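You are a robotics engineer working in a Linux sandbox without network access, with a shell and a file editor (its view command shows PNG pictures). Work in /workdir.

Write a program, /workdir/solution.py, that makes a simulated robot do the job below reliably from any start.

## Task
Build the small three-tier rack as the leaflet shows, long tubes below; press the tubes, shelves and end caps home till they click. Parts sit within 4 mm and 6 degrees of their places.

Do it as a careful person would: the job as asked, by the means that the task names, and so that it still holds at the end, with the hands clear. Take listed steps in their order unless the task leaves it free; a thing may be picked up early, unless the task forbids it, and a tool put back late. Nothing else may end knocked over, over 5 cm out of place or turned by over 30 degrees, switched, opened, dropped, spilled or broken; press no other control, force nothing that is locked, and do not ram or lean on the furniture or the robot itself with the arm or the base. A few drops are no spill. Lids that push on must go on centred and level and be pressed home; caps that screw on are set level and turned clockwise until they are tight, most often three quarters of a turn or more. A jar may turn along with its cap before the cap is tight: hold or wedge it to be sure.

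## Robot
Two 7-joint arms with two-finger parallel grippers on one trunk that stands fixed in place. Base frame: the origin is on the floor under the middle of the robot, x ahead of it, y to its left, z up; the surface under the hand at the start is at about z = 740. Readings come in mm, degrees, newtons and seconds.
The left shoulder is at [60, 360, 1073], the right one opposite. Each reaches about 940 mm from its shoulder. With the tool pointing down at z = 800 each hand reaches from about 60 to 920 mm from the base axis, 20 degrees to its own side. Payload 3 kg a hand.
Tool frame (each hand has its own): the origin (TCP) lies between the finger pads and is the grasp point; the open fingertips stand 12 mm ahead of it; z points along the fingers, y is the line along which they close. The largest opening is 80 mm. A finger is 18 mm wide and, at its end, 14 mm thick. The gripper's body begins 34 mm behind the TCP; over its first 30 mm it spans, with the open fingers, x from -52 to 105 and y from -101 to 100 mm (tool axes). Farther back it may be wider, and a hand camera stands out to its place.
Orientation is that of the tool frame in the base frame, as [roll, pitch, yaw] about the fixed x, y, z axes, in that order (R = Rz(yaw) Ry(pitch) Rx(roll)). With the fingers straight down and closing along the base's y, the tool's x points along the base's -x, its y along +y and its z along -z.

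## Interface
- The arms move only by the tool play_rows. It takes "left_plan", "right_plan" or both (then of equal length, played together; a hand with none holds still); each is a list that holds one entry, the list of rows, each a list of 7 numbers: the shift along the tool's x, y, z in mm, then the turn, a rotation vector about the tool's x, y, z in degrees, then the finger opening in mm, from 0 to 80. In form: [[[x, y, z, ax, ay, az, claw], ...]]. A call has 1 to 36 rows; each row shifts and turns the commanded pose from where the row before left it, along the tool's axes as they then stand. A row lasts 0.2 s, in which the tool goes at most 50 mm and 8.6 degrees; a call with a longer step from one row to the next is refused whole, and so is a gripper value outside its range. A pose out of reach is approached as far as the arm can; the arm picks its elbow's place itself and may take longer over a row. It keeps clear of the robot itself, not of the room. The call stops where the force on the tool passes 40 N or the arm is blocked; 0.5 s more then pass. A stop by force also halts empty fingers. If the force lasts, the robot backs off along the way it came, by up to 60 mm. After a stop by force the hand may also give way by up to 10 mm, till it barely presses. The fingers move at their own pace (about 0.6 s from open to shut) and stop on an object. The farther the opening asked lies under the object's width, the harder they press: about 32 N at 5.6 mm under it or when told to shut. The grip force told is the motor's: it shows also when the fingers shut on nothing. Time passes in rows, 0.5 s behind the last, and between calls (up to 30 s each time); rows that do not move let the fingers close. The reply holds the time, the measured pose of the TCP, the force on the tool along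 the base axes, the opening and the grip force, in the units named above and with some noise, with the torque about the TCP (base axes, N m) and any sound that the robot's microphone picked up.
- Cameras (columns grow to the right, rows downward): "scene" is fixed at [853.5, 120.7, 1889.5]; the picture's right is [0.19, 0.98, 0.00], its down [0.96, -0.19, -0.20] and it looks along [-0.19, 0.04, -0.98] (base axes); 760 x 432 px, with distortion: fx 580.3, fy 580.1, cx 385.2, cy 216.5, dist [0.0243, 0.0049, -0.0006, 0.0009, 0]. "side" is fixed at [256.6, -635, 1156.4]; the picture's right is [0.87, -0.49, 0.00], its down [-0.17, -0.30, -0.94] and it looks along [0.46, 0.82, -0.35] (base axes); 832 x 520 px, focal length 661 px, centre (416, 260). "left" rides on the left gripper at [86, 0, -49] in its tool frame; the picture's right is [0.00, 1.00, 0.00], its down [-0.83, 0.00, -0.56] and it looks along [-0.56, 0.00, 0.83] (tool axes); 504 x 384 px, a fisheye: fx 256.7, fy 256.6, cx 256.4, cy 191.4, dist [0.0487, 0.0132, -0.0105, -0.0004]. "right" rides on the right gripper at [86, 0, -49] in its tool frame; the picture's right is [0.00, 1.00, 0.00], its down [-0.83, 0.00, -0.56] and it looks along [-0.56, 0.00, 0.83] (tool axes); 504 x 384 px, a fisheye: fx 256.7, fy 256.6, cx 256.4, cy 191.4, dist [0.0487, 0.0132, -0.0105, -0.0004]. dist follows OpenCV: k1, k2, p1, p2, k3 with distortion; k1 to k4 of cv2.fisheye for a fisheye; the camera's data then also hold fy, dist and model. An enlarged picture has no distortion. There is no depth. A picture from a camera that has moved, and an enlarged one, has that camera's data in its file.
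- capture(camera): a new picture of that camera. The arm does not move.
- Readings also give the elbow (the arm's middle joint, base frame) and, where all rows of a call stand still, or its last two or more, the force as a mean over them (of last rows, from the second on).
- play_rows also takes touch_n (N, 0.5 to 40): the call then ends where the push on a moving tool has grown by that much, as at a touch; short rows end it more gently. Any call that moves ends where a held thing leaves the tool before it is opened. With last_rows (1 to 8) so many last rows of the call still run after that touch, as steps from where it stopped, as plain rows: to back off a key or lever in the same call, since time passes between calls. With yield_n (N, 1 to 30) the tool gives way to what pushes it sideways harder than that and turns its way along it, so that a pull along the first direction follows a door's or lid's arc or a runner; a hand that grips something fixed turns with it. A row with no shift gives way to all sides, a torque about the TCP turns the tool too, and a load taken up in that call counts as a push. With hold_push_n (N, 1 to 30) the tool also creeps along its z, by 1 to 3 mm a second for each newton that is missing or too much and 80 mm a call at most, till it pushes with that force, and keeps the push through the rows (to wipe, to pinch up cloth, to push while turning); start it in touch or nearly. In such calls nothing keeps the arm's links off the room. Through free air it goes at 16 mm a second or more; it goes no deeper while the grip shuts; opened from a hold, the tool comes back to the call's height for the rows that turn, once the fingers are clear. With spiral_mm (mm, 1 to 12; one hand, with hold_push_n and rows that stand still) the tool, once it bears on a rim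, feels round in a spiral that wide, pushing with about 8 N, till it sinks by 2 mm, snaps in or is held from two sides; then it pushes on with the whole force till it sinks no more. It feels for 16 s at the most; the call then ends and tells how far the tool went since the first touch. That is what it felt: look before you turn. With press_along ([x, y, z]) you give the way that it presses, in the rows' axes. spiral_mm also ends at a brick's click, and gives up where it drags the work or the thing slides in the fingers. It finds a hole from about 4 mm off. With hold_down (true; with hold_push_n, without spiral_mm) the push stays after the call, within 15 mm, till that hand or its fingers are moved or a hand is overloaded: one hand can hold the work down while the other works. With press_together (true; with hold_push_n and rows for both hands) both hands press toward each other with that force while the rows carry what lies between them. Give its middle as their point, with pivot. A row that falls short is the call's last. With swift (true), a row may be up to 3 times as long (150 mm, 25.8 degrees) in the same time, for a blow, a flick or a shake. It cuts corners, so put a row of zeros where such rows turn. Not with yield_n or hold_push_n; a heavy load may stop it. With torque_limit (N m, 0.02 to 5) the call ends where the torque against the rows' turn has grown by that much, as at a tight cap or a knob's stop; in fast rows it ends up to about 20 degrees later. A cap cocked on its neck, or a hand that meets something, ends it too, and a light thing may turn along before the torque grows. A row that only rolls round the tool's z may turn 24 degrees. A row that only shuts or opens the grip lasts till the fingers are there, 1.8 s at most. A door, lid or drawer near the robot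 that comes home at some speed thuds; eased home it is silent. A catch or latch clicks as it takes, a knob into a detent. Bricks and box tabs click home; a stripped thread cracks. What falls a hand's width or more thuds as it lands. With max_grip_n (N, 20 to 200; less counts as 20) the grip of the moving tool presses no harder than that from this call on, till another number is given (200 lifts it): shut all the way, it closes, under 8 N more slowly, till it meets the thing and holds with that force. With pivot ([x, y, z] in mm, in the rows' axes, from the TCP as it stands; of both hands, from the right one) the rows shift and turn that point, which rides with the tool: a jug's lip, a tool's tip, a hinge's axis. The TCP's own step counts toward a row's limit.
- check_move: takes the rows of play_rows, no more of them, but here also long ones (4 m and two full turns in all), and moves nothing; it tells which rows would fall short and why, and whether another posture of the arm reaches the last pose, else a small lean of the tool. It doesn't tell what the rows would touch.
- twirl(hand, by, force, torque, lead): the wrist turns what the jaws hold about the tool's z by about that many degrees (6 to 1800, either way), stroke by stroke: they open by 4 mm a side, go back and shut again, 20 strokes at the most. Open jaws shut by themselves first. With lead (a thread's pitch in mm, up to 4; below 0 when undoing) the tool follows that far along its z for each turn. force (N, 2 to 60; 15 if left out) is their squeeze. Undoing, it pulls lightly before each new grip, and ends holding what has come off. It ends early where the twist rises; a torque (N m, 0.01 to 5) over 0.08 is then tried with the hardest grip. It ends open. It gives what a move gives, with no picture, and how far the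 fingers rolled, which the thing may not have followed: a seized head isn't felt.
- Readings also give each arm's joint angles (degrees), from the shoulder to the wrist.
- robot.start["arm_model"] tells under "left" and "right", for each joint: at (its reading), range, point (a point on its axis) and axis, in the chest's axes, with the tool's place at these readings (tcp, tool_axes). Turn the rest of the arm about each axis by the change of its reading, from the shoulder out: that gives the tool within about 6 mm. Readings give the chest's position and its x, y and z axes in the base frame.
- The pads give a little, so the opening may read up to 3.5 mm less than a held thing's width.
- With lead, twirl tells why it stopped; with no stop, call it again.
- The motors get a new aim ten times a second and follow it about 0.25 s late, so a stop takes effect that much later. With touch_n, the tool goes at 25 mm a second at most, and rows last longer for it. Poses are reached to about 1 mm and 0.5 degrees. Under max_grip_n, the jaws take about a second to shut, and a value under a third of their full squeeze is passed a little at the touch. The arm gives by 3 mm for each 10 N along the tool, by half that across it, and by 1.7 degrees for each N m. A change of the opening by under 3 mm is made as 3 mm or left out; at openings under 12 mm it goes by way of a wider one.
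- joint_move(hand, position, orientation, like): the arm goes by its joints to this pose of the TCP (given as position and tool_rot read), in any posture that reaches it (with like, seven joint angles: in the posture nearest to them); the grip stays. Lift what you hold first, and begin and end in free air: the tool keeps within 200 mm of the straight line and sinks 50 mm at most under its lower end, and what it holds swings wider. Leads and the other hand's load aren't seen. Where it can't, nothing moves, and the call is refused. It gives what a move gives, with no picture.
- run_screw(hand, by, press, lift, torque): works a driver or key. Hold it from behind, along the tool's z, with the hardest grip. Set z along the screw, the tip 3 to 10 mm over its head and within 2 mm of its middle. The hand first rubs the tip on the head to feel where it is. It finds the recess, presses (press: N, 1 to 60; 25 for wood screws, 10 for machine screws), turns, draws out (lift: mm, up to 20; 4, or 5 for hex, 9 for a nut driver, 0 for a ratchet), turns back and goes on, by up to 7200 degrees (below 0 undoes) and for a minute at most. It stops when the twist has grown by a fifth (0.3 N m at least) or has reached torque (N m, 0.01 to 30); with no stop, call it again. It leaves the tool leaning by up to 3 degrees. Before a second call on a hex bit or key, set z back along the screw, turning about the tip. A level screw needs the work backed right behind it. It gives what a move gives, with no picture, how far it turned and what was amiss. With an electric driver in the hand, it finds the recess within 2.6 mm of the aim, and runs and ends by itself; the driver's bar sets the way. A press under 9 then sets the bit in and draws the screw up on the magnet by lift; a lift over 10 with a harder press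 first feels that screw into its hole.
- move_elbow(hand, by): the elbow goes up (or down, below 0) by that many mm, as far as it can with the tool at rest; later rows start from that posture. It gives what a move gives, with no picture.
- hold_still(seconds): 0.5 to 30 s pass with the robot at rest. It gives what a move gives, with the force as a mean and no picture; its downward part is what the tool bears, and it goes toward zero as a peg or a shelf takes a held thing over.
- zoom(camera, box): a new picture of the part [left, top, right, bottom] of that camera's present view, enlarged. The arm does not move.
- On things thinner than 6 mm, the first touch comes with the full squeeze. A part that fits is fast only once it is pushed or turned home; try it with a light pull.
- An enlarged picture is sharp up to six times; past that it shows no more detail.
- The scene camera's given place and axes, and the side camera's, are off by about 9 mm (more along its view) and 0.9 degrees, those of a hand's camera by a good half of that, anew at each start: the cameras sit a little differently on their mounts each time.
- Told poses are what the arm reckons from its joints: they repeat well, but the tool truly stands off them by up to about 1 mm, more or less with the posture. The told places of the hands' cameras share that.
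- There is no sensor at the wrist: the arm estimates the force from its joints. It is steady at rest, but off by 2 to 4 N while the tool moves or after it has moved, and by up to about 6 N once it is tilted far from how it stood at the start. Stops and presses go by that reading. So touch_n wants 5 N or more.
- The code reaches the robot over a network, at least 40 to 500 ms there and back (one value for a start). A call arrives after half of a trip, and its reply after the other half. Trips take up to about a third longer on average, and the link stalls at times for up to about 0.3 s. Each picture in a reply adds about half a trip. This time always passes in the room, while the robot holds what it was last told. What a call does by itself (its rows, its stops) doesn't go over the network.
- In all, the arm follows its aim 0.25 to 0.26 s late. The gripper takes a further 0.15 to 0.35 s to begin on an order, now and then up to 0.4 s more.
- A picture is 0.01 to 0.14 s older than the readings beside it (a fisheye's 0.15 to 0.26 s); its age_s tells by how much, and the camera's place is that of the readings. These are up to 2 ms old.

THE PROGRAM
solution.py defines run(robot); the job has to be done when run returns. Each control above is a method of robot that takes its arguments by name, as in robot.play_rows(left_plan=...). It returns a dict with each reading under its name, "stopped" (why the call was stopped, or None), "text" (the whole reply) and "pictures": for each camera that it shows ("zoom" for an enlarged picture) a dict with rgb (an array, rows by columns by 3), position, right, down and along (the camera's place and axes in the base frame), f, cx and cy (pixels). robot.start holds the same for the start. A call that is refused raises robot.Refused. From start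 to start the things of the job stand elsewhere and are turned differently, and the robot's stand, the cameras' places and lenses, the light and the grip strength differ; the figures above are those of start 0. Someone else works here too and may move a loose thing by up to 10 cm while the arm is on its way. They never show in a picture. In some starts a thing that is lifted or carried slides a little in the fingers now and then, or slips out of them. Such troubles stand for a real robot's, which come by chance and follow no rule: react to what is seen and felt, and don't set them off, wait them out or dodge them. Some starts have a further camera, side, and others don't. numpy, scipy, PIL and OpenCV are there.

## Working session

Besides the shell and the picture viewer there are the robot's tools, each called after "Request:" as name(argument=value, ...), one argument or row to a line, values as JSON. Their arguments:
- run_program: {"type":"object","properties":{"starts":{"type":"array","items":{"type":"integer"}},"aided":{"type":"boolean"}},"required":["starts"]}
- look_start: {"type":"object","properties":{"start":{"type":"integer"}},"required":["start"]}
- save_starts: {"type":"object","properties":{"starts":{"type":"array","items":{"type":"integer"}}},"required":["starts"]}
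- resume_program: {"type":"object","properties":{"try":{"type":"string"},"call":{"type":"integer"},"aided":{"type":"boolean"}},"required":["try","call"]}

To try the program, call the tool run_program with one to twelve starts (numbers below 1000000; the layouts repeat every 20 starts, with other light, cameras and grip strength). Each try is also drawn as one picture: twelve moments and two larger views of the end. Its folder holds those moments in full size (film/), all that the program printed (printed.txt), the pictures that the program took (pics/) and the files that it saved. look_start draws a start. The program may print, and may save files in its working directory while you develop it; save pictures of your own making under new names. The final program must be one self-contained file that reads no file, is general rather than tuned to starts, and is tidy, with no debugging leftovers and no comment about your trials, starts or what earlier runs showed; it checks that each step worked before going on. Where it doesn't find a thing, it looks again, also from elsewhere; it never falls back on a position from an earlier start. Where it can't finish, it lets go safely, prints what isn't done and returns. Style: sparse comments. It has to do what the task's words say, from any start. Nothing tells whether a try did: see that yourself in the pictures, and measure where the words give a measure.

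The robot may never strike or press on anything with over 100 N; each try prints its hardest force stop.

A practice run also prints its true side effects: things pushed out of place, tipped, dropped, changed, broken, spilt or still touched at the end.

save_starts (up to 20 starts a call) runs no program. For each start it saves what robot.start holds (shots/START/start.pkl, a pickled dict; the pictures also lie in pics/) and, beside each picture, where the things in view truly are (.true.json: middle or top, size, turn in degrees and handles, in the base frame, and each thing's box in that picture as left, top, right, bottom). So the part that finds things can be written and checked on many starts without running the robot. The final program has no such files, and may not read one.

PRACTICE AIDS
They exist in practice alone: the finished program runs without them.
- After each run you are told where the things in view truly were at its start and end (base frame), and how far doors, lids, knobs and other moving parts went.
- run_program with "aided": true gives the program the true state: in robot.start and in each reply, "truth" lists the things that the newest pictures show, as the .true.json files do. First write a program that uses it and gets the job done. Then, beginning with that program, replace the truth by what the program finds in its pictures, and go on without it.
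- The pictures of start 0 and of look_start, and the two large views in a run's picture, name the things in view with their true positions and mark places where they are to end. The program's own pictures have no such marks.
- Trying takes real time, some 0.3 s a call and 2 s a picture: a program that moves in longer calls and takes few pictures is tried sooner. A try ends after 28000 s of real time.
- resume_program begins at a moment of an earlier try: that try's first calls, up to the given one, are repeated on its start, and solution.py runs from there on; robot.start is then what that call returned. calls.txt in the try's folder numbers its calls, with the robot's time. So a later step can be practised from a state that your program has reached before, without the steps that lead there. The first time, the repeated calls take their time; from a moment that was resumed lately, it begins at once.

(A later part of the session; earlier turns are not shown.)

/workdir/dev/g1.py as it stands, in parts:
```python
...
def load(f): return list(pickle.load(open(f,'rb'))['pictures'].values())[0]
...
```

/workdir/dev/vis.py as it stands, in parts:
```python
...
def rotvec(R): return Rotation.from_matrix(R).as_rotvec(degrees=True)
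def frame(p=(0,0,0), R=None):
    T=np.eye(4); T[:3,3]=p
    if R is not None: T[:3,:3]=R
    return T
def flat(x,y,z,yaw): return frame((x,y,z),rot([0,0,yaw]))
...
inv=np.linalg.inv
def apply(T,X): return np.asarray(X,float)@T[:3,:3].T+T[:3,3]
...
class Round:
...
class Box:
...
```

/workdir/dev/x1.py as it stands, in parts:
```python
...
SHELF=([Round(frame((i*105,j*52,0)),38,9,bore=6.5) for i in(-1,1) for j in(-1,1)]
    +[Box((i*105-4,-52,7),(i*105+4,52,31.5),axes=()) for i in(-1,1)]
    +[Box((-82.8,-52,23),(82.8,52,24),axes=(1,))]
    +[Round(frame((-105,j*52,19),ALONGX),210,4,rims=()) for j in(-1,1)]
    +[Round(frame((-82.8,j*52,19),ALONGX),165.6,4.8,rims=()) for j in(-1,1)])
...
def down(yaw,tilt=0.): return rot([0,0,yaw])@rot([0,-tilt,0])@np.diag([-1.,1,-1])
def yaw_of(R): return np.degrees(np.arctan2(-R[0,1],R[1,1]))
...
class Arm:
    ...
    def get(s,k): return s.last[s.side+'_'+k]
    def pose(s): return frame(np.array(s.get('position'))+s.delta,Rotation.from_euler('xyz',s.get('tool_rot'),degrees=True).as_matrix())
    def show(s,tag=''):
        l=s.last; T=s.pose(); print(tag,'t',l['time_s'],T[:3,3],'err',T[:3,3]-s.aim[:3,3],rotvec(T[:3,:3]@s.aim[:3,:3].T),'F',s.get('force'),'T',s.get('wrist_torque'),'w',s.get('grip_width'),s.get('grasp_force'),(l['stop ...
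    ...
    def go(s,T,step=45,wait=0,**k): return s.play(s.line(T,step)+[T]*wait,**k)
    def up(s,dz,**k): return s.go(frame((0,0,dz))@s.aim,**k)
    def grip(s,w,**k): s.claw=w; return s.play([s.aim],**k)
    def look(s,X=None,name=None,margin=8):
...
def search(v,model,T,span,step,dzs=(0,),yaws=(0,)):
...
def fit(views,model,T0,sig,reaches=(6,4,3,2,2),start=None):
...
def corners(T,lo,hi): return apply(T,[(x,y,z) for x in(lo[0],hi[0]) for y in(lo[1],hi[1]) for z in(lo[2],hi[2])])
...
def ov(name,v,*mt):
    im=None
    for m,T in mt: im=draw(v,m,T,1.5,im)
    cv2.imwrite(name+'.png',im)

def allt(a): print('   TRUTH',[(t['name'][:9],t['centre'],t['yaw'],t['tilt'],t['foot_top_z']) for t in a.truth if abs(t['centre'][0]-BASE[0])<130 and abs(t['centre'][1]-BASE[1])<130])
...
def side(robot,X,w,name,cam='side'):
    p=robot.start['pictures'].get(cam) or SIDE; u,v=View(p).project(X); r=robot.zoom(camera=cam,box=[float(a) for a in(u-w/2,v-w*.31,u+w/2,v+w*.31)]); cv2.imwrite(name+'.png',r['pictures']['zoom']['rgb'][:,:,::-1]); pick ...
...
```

View /workdir/v/a.png

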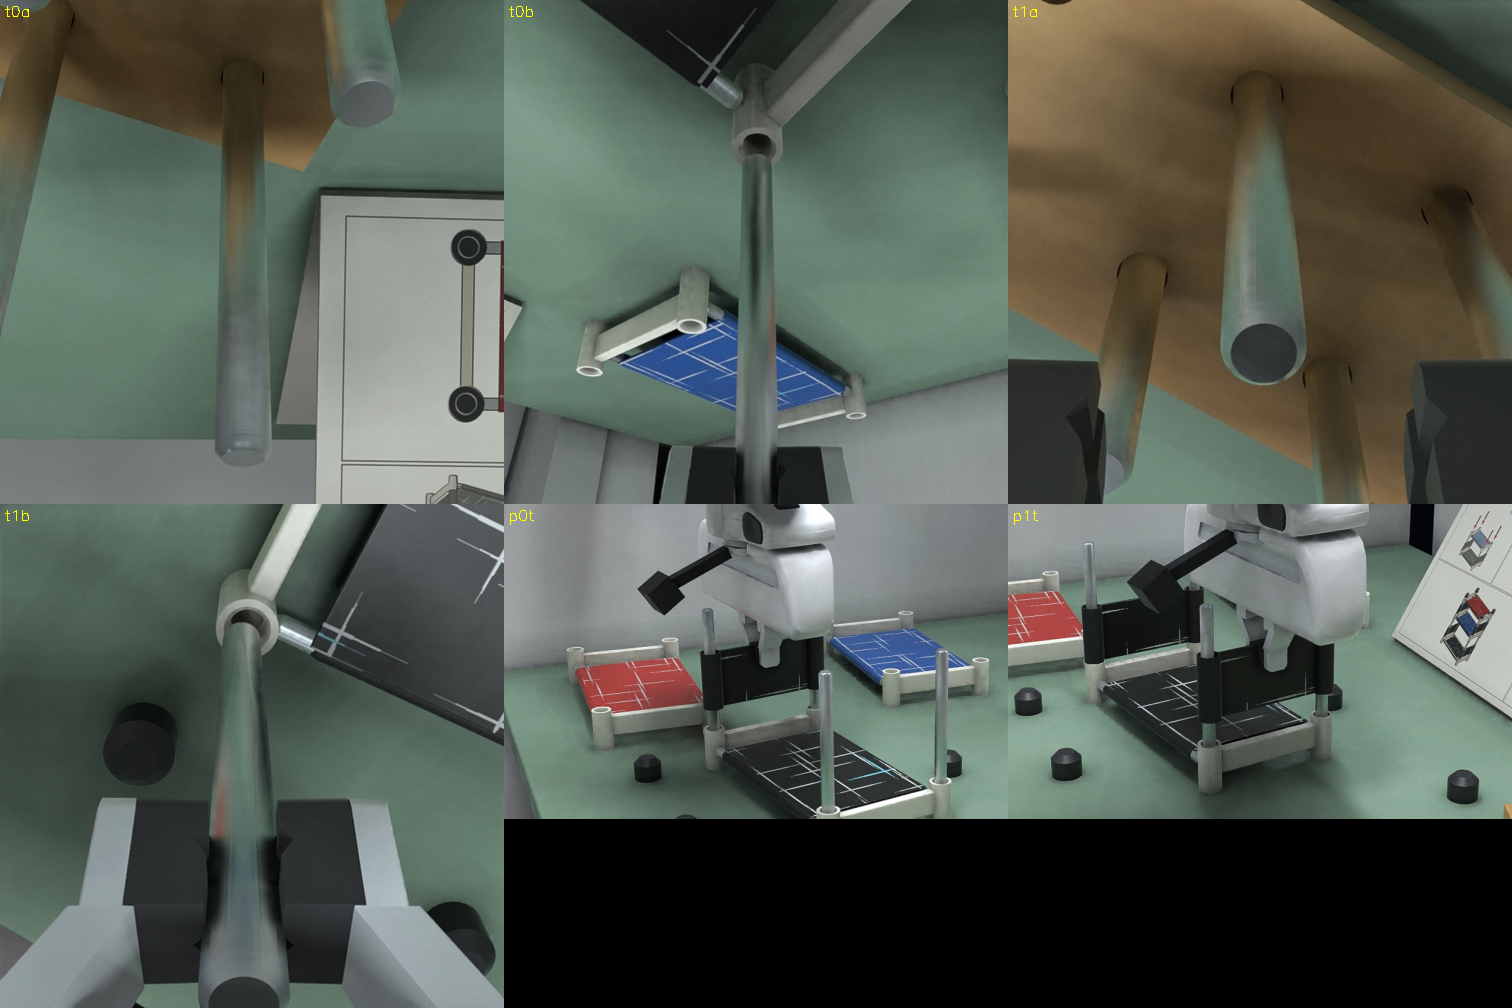

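```bash
cd /workdir; (echo -n "STATE="; grep "^STATE" runs/009_start15/printed.txt | cut -c7-; python3 -c "
import pickle
p=pickle.load(open('shots/15/start.pkl','rb'))['pictures']['side']
print('SIDE=dict(rgb=np.zeros((520,832,3),np.uint8),',','.join(f'{k}={v.tolist() if hasattr(v,\"tolist\") else v}' for k,v in p.items() if k!='rgb'),')')") > dev/st15.py
cat > dev/e6.py <<'E'
def run(robot):
    L,a=Arm(robot,'left'),Arm(robot,'right')
    L.E=np.array(STATE['EL']); a.E=np.array(STATE['ER']); B=np.array(STATE['B'])
    L.go(frame(B[:3,3]+[-30,0,250],down(0)),wait=1); v=L.look(corners(B,(-114,-61,0),(114,61,150)),'base')
    RACK=SHELF+[Round(frame((i*105,j*52,90)),58,5,rims=()) for i in(-1,1) for j in(-1,1)]+[Round(frame((i*105,j*52,148)),1,5,4,rims=(1,)) for i in(-1,1) for j in(-1,1)]+[Round(frame((i*105,j*52,38)),52,9,rims=(1,)) for i in(-1,1) for j in(-1,1)]+[Box((i*105-1.5,-44,38),(i*105+1.5,44,90),axes=(1,)) for i in(-1,1)]
    B=search(v,RACK,B,4,1); B,q=fit([v],RACK,B,[2,2,.5,.05,.05,.5]); print(B[:3,3],yaw_of(B),q); ov('base_o',v,(RACK,B))
    S=flat(724,464,739.5,89); L.claw=13
    L.go(frame((700,500,980),down(0,10))); L.go(frame((690,500,900),down(0,10)),wait=1); v=L.look(corners(S,(-114,-61,0),(114,61,38)),'sa')
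    S=search(v,SHELF,S,4,1); S,q=fit([v],SHELF,S,[2,2,.3,.1,.1,1]); print(S[:3,3],yaw_of(S),q)
    T=frame(apply(S,[105,0,24]),down(yaw_of(S)-90)); L.go(frame((0,0,40))@T); L.go(T,step=5,touch_n=6); L.show('at'); L.grip(0); L.show('grip'); H=inv(L.pose())@S
    L.up(30,step=8,wait=3); L.show('lift'); L.up(200,step=30,wait=1); L.look(None,'sf')
    def held(name):
        v=L.look(corners(L.pose()@H,(-20,-61,0),(114,61,38)),name); T,q=fit([v],SHELF,v.tool@H@flat(105,0,24,0)@flat(-105,0,-24,0),[1,1,1,1,2,1],(8,6,4,3,2,2)); d=inv(v.tool@H@flat(105,0,24,0))@T@flat(105,0,24,0); print('held',d[:3,3],rotvec(d[:3,:3]),q); ov(name+'_o',v,(SHELF,T)); return inv(v.tool)@T
    H2=held('sb')
    G=B@frame((0,0,149+8)); L.go(frame((0,0,40))@G@inv(H2)); L.go(G@inv(H2),wait=2); L.show('hover'); H2=held('sc'); L.look(None,'sd'); L.go(G@inv(H2),wait=1)
    R=down(70,10); a.go(frame(apply(G,[-105,0,0])+[-40,-110,70],R),wait=1); a.look(None,'sr'); v=a.look(corners(G,(-114,-61,-60),(114,61,38)),'se')
    Bl=inv(B)@L.pose()@H2; print('left thinks',Bl[:3,3],rotvec(Bl[:3,:3]))
    T=search(v,SHELF,L.pose()@H2,4,1,(-4,-2,0,2)); T,q=fit([v],SHELF,T,[2,2,2,1,1,1]); v.blockers.append((SHELF,T)); B2=search(v,RACK,B,4,1); B2,q2=fit([v],RACK,B2,[2,2,.5,.05,.05,.5]); d=inv(B2)@T; print('right thinks',d[:3,3],rotvec(d[:3,:3]),q,q2); ov('se_o',v,(RACK,B2))
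    side(robot,G[:3,3],260,'ss')
    L.up(-5); 
    for i in range(14):
        L.up(-2); L.show(f'depth {B[2,3]+149-(L.pose()@H2)[2,3]:.1f}')
        if L.get('force')[2]>18: break
    side(robot,G[:3,3],260,'st'); L.grip(13); L.show('open'); L.up(40); L.look(None,'sg'); allt(L); side(robot,G[:3,3],260,'su')
    L.grip(0)
    for e in(-1,1):
        X=apply(B,[e*105,0,149-14+32+12]); R=down(yaw_of(B)-90); L.go(frame(X+[0,0,40],R)); L.go(frame(X+[0,0,8],R))
        for i in range(16):
            L.up(-2); L.show(f'press {e} {L.pose()[2,3]-X[2]:.1f}')
            if L.get('force')[2]>34 or L.last['stopped']: break
        L.go(frame(X+[0,0,40],R)); L.look(None,f'sh{e}'); allt(L)
    print('B',B.tolist())
E
cat dev/vis.py dev/x1.py dev/st15.py dev/e6.py > solution.py
```

```text
(no output)
```

Request:
resume_program(
  try="009_start15",
  call=112,
  aided=true,
)

```text
start 15: the program ran to its end; ended at 261 s after 82 calls; force stops 1, the hardest at 43 N; side effects: none; picture: runs/010_start15/film.png
truly, at the start (base frame, mm): black rack shelf middle [526.0, 177.0, 759.0], turned 100.0 degrees; stiff side panel middle [329.0, -155.0, 766.0], turned -180.0 degrees; stiff side panel middle [407.0, -20.0, 766.0], turned 126.0 degrees; stiff side panel middle [448.0, -144.0, 766.0], turned 114.0 degrees; stiff side panel middle [511.0, -23.0, 766.0], turned -6.0 degrees; long rack tube middle [709.0, -143.0, 807.0], turned -111.0 degrees; long rack tube middle [692.0, -188.0, 807.0], turned -111.0 degrees; long rack tube middle [675.0, -233.0, 807.0], turned -111.0 degrees; long rack tube middle [658.0, -278.0, 807.0], turned -111.0 degrees; blue rack shelf middle [724.0, 464.0, 759.0], turned 89.0 degrees; short rack tube middle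 [665.0, -126.0, 790.0], turned -111.0 degrees; short rack tube middle [647.0, -171.0, 790.0], turned -111.0 degrees; short rack tube middle [630.0, -216.0, 790.0], turned -111.0 degrees; short rack tube middle [613.0, -260.0, 790.0], turned -111.0 degrees; red rack shelf middle [428.0, 462.0, 759.0], turned -92.0 degrees; end cap middle [394.0, 270.0, 750.0], turned -19.0 degrees
truly, at the end (base frame, mm): black rack shelf middle [524.0, 174.0, 759.0], turned 99.0 degrees; stiff side panel middle [329.0, -155.0, 766.0], turned -180.0 degrees; stiff side panel middle [541.0, 70.0, 804.0], turned 99.0 degrees; stiff side panel middle [448.0, -144.0, 766.0], turned 114.0 degrees; stiff side panel middle [508.0, 279.0, 804.0], turned -81.0 degrees; long rack tube middle [559.0, 286.0, 827.0], turned -61.0 degrees; long rack tube middle [456.0, 270.0, 827.0], turned -87.0 degrees; long rack tube middle [593.0, 79.0, 827.0], turned -81.0 degrees; long rack tube middle [490.0, 62.0, 827.0], turned -81.0 degrees; blue rack shelf middle [724.0, 464.0, 759.0], turned 89.0 degrees; short rack tube middle [665.0, -127.0, 790.0], turned -111.0 degrees; short rack tube middle [648.0, -171.0, 790.0], turned -111.0 degrees; short rack tube middle [630.0, -216.0, 790.0], turned -111.0 degrees; short rack tube middle [613.0, -261.0, 790.0], turned -111.0 degrees; red rack shelf middle [428.0, 462.0, 759.0], turned -92.0 degrees; end cap middle [394.0, 270.0, 750.0], turned -19.0 degrees
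-0.04] F [-0.2, 1.0, 0.5] T [-0.09, 0.05, 0.13] w 0.0 25.6  {'stops so far': '1, the hardest at 43 N'}
press 1 -8.2 t 252.8 [507.13 278.9  910.5 ] err [-0.07 -0.05 -0.01] [-0.04  0.01 -0.03] F [-0.5, 1.0, 0.2] T [-0.1, 0.01, 0.07] w 0.0 25.8  {'stops so far': '1, the hardest at 43 N'}
press 1 -10.2 t 253.7 [507.13 279.   908.5 ] err [-0.05  0.04 -0.01] [-0.03  0.01 -0.02] F [-0.4, 0.7, 0.6] T [-0.15, 0.02, 0.06] w 0.0 25.4  {'stops so far': '1, the hardest at 43 N'}
press 1 -12.2 t 254.6 [507.23 279.1  906.5 ] err [ 0.04  0.09 -0.01] [-0.03  0.   -0.02] F [0.9, 0.7, 0.8] T [-0.15, 0.11, 0.07] w 0.0 25.4  {'stops so far': '1, the hardest at 43 N'}
press 1 -14.2 t 255.4 [507.13 278.8  904.5 ] err [-0.04 -0.14 -0.  ] [-0.02  0.   -0.02] F [1.3, -0.5, -0.2] T [0.07, 0.21, 0.08] w 0.0 25.7  {'stops so far': '1, the hardest at 43 N'}
press 1 -16.3 t 256.4 [507.03 278.9  902.4 ] err [-0.1  -0.03 -0.07] [-0.02  0.   -0.01] F [0.9, 0.1, 0.4] T [-0.1, 0.15, -0.03] w 0.0 25.4  {'stops so far': '1, the hardest at 43 N'}
press 1 -18.3 t 257.2 [507.13 278.9  900.4 ] err [-0.   -0.02 -0.05] [-0.01  0.   -0.01] F [0.1, -0.5, 0.4] T [0.03, 0.09, 0.05] w 0.0 25.7  {'stops so far': '1, the hardest at 43 N'}
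press 1 -20.2 t 258.2 [506.93 278.8  898.5 ] err [-0.14 -0.09  0.03] [-0.01  0.   -0.01] F [0.9, -0.8, 1.3] T [0.06, 0.12, 0.07] w 0.0 26.0  {'stops so far': '1, the hardest at 43 N'}
press 1 -22.3 t 259.1 [506.93 278.9  896.4 ] err [-0.1   0.01 -0.05] [-0.01  0.   -0.01] F [0.0, -0.8, 0.8] T [0.11, 0.04, 0.08] w 0.0 25.7  {'stops so far': '1, the hardest at 43 N'}
press 1 -24.2 t 260.0 [506.93 278.7  894.5 ] err [-0.07 -0.13  0.04] [-0.01  0.   -0.01] F [0.2, -0.6, 1.2] T [-0.02, 0.11, 0.03] w 0.0 26.1  {'stops so far': '1, the hardest at 43 N'}
   TRUTH [('black rac', [524.0, 174.0, 759.0], 99.0, 0, [740.0, 778.0]), ('stiff sid', [541.0, 70.0, 804.0], 99.0, 0, [778.0, 830.0]), ('stiff sid', [508.0, 279.0, 804.0], -81.0, 0, [778.0, 830.0]), ('long rack', [559.0, 286.0, 827.0], -61.0, 0, [764.0, 889.0]), ('long rack', [456.0, 270.0, 827.0], -87.0, 0, [764.0, 889.0]), ('long rack', [593.0, 79.0, 827.0], -81.0, 0, [764.0, 889.0]), ('long rack', [490.0, 62.0, 827.0], -81.0, 0, [764.0, 889.0])]
B [[-0.15682785433597016, -0.9876256439849104, 0.0007819512558158301, 523.5995481200856], [0.987625201540917, -0.15682670872470708, 0.0013582016928056415, 174.71651787039366], [-0.0012187639796858182, 0.0009852786238584736, 0.9999987719194432, 739.8690563043605], [0.0, 0.0, 0.0, 1.0]]
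```

```bash
cd /workdir; ls; ls runs; ls runs/010_start15 runs/010_start15/pics | head -80; head -c 7000 runs/010_start15/printed.txt
```

```text
dev
pics
runs
shots
solution.py
start0
v
002_start1
003_start0
004_start0
005_start0
006_start0
007_start7
008_start15
009_start15
010_start15
runs/010_start15:
base.pkl
base.png
base_o.png
calls.txt
film
film.png
pics
printed.txt
sa.pkl
sa.png
sb.pkl
sb.png
sb_o.png
sc.pkl
sc.png
sc_o.png
sd.pkl
sd.png
se.pkl
se.png
se_o.png
sf.pkl
sf.png
sg.pkl
sg.png
sh-1.pkl
sh-1.png
sh1.pkl
sh1.png
solution.py
sr.pkl
sr.png
ss.pkl
ss.png
st.pkl
st.png
su.pkl
su.png

runs/010_start15/pics:
140_zoom.json
140_zoom.png
144_zoom.json
144_zoom.png
150_left.json
150_left.png
151_zoom.json
151_zoom.png
155_zoom.json
155_zoom.png
156_left.json
156_left.png
159_right.json
159_right.png
160_zoom.json
160_zoom.png
161_zoom.json
161_zoom.png
178_zoom.json
178_zoom.png
182_left.json
182_left.png
183_zoom.json
183_zoom.png
205_left.json
205_left.png
227_left.json
227_left.png
[523.6  174.72 739.87] 99.0227591800979 0.6166089773178101
[723.6  463.99 739.07] 88.66135607228073 0.7580953240394592
STOP t 189.1 [725.53 550.31 816.85] err [ -0.52 -18.65  13.79] [ 0.67 -1.02 -0.36] F [1.1, -1.4, -0.9] T [-0.15, -0.06, -0.1] w 13.2 0.0 stopped in row 3 (left hand): the force on the t {'stops so far': '1, the hardest at 43 N'}
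STOP t 190.3 [725.63 550.21 815.05] err [ -0.42 -18.75  51.99] [ 0.37 -1.11 -0.36] F [-0.1, -1.5, -0.5] T [0.02, 0.08, -0.02] w 13.2 0.0 stopped in row 3 (left hand): the force on the t {'stops so far': '1, the hardest at 43 N'}
at t 190.3 [725.63 550.21 815.05] err [0. 0. 0.] [0. 0. 0.] F [-0.1, -1.5, -0.5] T [0.02, 0.08, -0.02] w 13.2 0.0 stopped in row 3 (left hand): the force on the t {'stops so far': '1, the hardest at 43 N'}
grip t 191.6 [725.63 549.91 815.55] err [ 0.  -0.3  0.5] [-0.3   0.11 -0.01] F [-0.5, -4.7, -0.9] T [0.05, -0.01, 0.02] w 0.0 24.8  {'stops so far': '1, the hardest at 43 N'}
lift t 193.7 [725.43 549.41 843.45] err [-0.2 -0.8 -1.6] [-0.89  0.33 -0.01] F [1.2, -5.0, -2.4] T [-0.1, 0.23, -0.07] w 0.0 24.5  {'stops so far': '1, the hardest at 43 N'}
held [-0.21  0.53 -0.77] [ 0.28  0.07 -0.05] 0.15047578513622284
hover t 200.6 [511.11 261.71 977.16] err [0.36 1.12 2.22] [-0.27  0.13  0.22] F [0.0, -0.1, 1.0] T [-0.08, 0.02, 0.01] w 0.0 24.0  {'stops so far': '1, the hardest at 43 N'}
held [-0.67 -0.96 -1.31] [ 0.21  0.35 -0.53] 0.1549016535282135
left thinks [  0.07   0.22 159.84] [ 0.15  0.58 -0.3 ]
right thinks [  4.65   4.96 157.06] [ 0.6   1.11 -0.31] 0.1982559859752655 0.6631750464439392
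depth -3.5 t 208.3 [509.61 260.92 969.11] err [0.13 0.29 0.53] [-0.31  0.03 -0.15] F [0.9, 0.1, 1.1] T [-0.03, 0.08, 0.22] w 0.0 24.4  {'stops so far': '1, the hardest at 43 N'}
depth -1.7 t 209.2 [509.51 261.02 967.31] err [0.02 0.27 0.51] [-0.24  0.02 -0.12] F [0.9, 0.7, 0.9] T [-0.14, 0.12, 0.13] w 0.0 24.6  {'stops so far': '1, the hardest at 43 N'}
depth 0.3 t 210.1 [509.51 260.82 965.31] err [0.01 0.05 0.36] [-0.2   0.02 -0.1 ] F [0.8, -0.2, 1.2] T [0.02, 0.11, 0.05] w 0.0 24.8  {'stops so far': '1, the hardest at 43 N'}
depth 2.3 t 211.0 [509.41 260.92 963.31] err [-0.06  0.1   0.25] [-0.16  0.02 -0.08] F [0.8, -0.2, 1.2] T [0.04, 0.19, 0.13] w 0.0 24.0  {'stops so far': '1, the hardest at 43 N'}
depth 4.5 t 211.9 [509.51 260.82 961.11] err [0.03 0.   0.03] [-0.13  0.01 -0.06] F [1.0, 0.5, 0.6] T [-0.03, 0.09, 0.06] w 0.0 24.5  {'stops so far': '1, the hardest at 43 N'}
depth 6.5 t 212.8 [509.51 260.92 959.11] err [0.02 0.07 0.02] [-0.1   0.01 -0.05] F [1.4, 0.3, 0.5] T [-0.05, 0.13, 0.1] w 0.0 24.8  {'stops so far': '1, the hardest at 43 N'}
depth 9.0 t 213.7 [509.61 261.12 956.61] err [ 0.08  0.19 -0.33] [-0.09  0.09 -0.04] F [0.9, 1.0, 0.2] T [-0.03, 0.09, 0.06] w 0.0 24.5  {'stops so far': '1, the hardest at 43 N'}
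depth 10.0 t 214.6 [509.61 261.02 955.61] err [0.06 0.06 0.47] [-0.06 -0.01 -0.03] F [1.0, 0.6, 0.7] T [-0.01, 0.15, 0.17] w 0.0 24.2  {'stops so far': '1, the hardest at 43 N'}
depth 12.2 t 215.5 [509.61 260.72 953.41] err [ 0.04 -0.17  0.19] [-0.05 -0.01 -0.03] F [0.7, -0.3, 1.1] T [-0.11, 0.24, 0.14] w 0.0 23.6  {'stops so far': '1, the hardest at 43 N'}
depth 14.2 t 216.4 [509.71 260.92 951.41] err [0.1  0.02 0.13] [-0.04 -0.01 -0.02] F [0.2, -0.1, 1.2] T [-0.17, 0.14, 0.14] w 0.0 24.7  {'stops so far': '1, the hardest at 43 N'}
depth 16.2 t 217.3 [509.71 260.82 949.41] err [ 0.07 -0.05  0.09] [-0.03 -0.   -0.02] F [0.5, -0.6, 1.1] T [-0.08, 0.15, 0.1] w 0.0 24.6  {'stops so far': '1, the hardest at 43 N'}
depth 18.3 t 218.2 [509.31 260.82 947.31] err [-0.23 -0.04 -0.01] [-0.03 -0.   -0.01] F [1.2, 0.5, 1.1] T [-0.11, 0.22, 0.02] w 0.0 23.9  {'stops so far': '1, the hardest at 43 N'}
depth 20.3 t 219.1 [509.51 261.02 945.31] err [-0.02  0.11 -0.  ] [-0.02 -0.   -0.01] F [0.6, 0.8, 1.2] T [-0.1, 0.16, -0.03] w 0.0 24.3  {'stops so far': '1, the hardest at 43 N'}
depth 22.3 t 219.9 [509.71 261.92 943.31] err [ 0.12  0.71 -0.  ] [-0.02 -0.   -0.01] F [0.4, 0.2, 0.6] T [-0.04, 0.1, 0.1] w 0.0 23.9  {'stops so far': '1, the hardest at 43 N'}
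open t 221.5 [509.51 261.32 943.61] err [-0.05  0.08  0.21] [ 0.24 -0.04  0.32] F [0.8, -0.2, 0.8] T [0.01, 0.26, 0.13] w 13.0 0.1  {'stops so far': '1, the hardest at 43 N'}
   TRUTH [('black rac', [524.0, 174.0, 759.0], 99.0, 0, [740.0, 778.0]), ('stiff sid', [541.0, 70.0, 804.0], 99.0, 0, [778.0, 830.0]), ('stiff sid', [508.0, 279.0, 804.0], -81.0, 0, [778.0, 830.0]), ('long rack', [559.0, 286.0, 827.0], -61.0, 0, [764.0, 889.0]), ('long rack', [456.0, 270.0, 827.0], -87.0, 0, [764.0, 889.0]), ('long rack', [593.0, 79.0, 827.0], -81.0, 0, [764.0, 889.0]), ('long rack', [490.0, 62.0, 827.0], -81.0, 0, [764.0, 889.0])]
press -1 5.7 t 228.1 [540.66  71.55 924.71] err [ 0.1   0.12 -0.31] [ 0.15 -0.04  0.18] F [0.5, 0.7, 0.0] T [-0.16, 0.04, 0.05] w 0.0 25.8  {'stops so far': '1, the hardest at 43 N'}
press -1 3.6 t 229.0 [540.56  71.45 922.61] err [-0.    0.01 -0.29] [ 0.12 -0.03  0.14] F [0.4, 1.0, 0.7] T [-0.14, 0.01, 0.05] w 0.0 25.6  {'stops so far': '1, the hardest at 43 N'}
press -1 1.7 t 229.9 [540.56  71.75 920.71] err [-0.    0.22 -0.13] [ 0.1  -0.03  0.11] F [0.5, 1.0, 0.8] T [-0.22, 0.15, 0.03] w 0.0 25.4  {'stops so far': '1, the hardest at 43 N'}
press -1 -0.6 t 230.8 [540.66  71.65 918.41] err [ 0.07  0.08 -0.3 ] [ 0.08 -0.02  0.09] F [-0.1, 0.7, 0.5] T [-0.2, 0.04, 0.12] w 0.0 25.7  {'stops so far': '1, the hardest at 43 N'}
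press -1 -2.6 t 231.7 [540.86  71.45 916.41] err [ 0.19 -0.08 -0.21] [ 0.06 -0.02  0.07] F [-0.9, 0.7, 0.3] T [-0.16, -0.06, -0.01] w 0.0 25.5  {'stops so far': '1, the hardest at 43 N'}
press -1 -4.7 t 232.6 [540.76  71.45 914.31] err [ 0.06 -0.06 -0.22] [ 0.05 -0.01  0.06] F [-1.1, 0.5, 0.5] T [-0.1, -0.07, -0.03] w 0.0 25.8  {'stops so far': '1, the hardest at 43 N'}
press -1 -6.6 t 233.5 [540.66  71.45 912.41] err [-0.03 -0.04 -0.08] [ 0.04 -0.01  0.05] F [0.3, 0.1, 0.7] T [-0.13, 0.07, 0.09] w 0.0 25.8  {'stops so far': '1, the hardest at 43 N'}
press -1 -8.4 t 234.4 [540.66  71.65 910.61] err [-0.02  0.11  0.08] [ 0.03 -0.01  0.04] F [1.0, -0.7, -0.3] T [-0.04, 0.25, 0.09] w 0.0 26.1  {'stops so far': '1, the hardest at 43 N'}
press -1 -10.6 t 235.3 [540.86  71.55 908.41] err [ 0.13  0.01 -0.08] [ 0.03 -0.01  0.03] F [0.8, -0.4, 0.3] T [-0.16, 0.29, 0.06] w 0.0 25.6  {'stops so far': '1, the hardest at 43 N'}
press -1 -11.8 t 236.2 [541.06  71.35 907.21] err [ 0.23 -0.13  0.5 ] [ 0.02 -0.01  0.02] F [0.9, -0.5, 0.1] T [-0.2, 0.29, 0.05] w 0.0 26.4  {'stops so far': '1, the hardest at 43 N'}
press -1 -14.3 t 237.1 [541.16  71.55 904.71] err [0.23 0.05 0.  ] [ 0.02 -0.    0.02] F [1.3, 0.8, 0.5] T [-0.28, 0.3, 0.05] w 0.0 25.4  {'stops so far': '1, the hardest at 43 N'}
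press -1 -16.4 t 238.0 [540.96  71.45 902.61] err [ 0.02 -0.04 -0.07] [ 0.01 -0.    0.02] F [0.9, 0.2, 1.0] T [-0.06, 0.25, 0.09] w 0.0 25.5  {'stops so far': '1, the hardest at 43 N'}
press -1 -18.3 t 238.9 [541.06  71.35 900.71] err [ 0.08 -0.1   0.02
```

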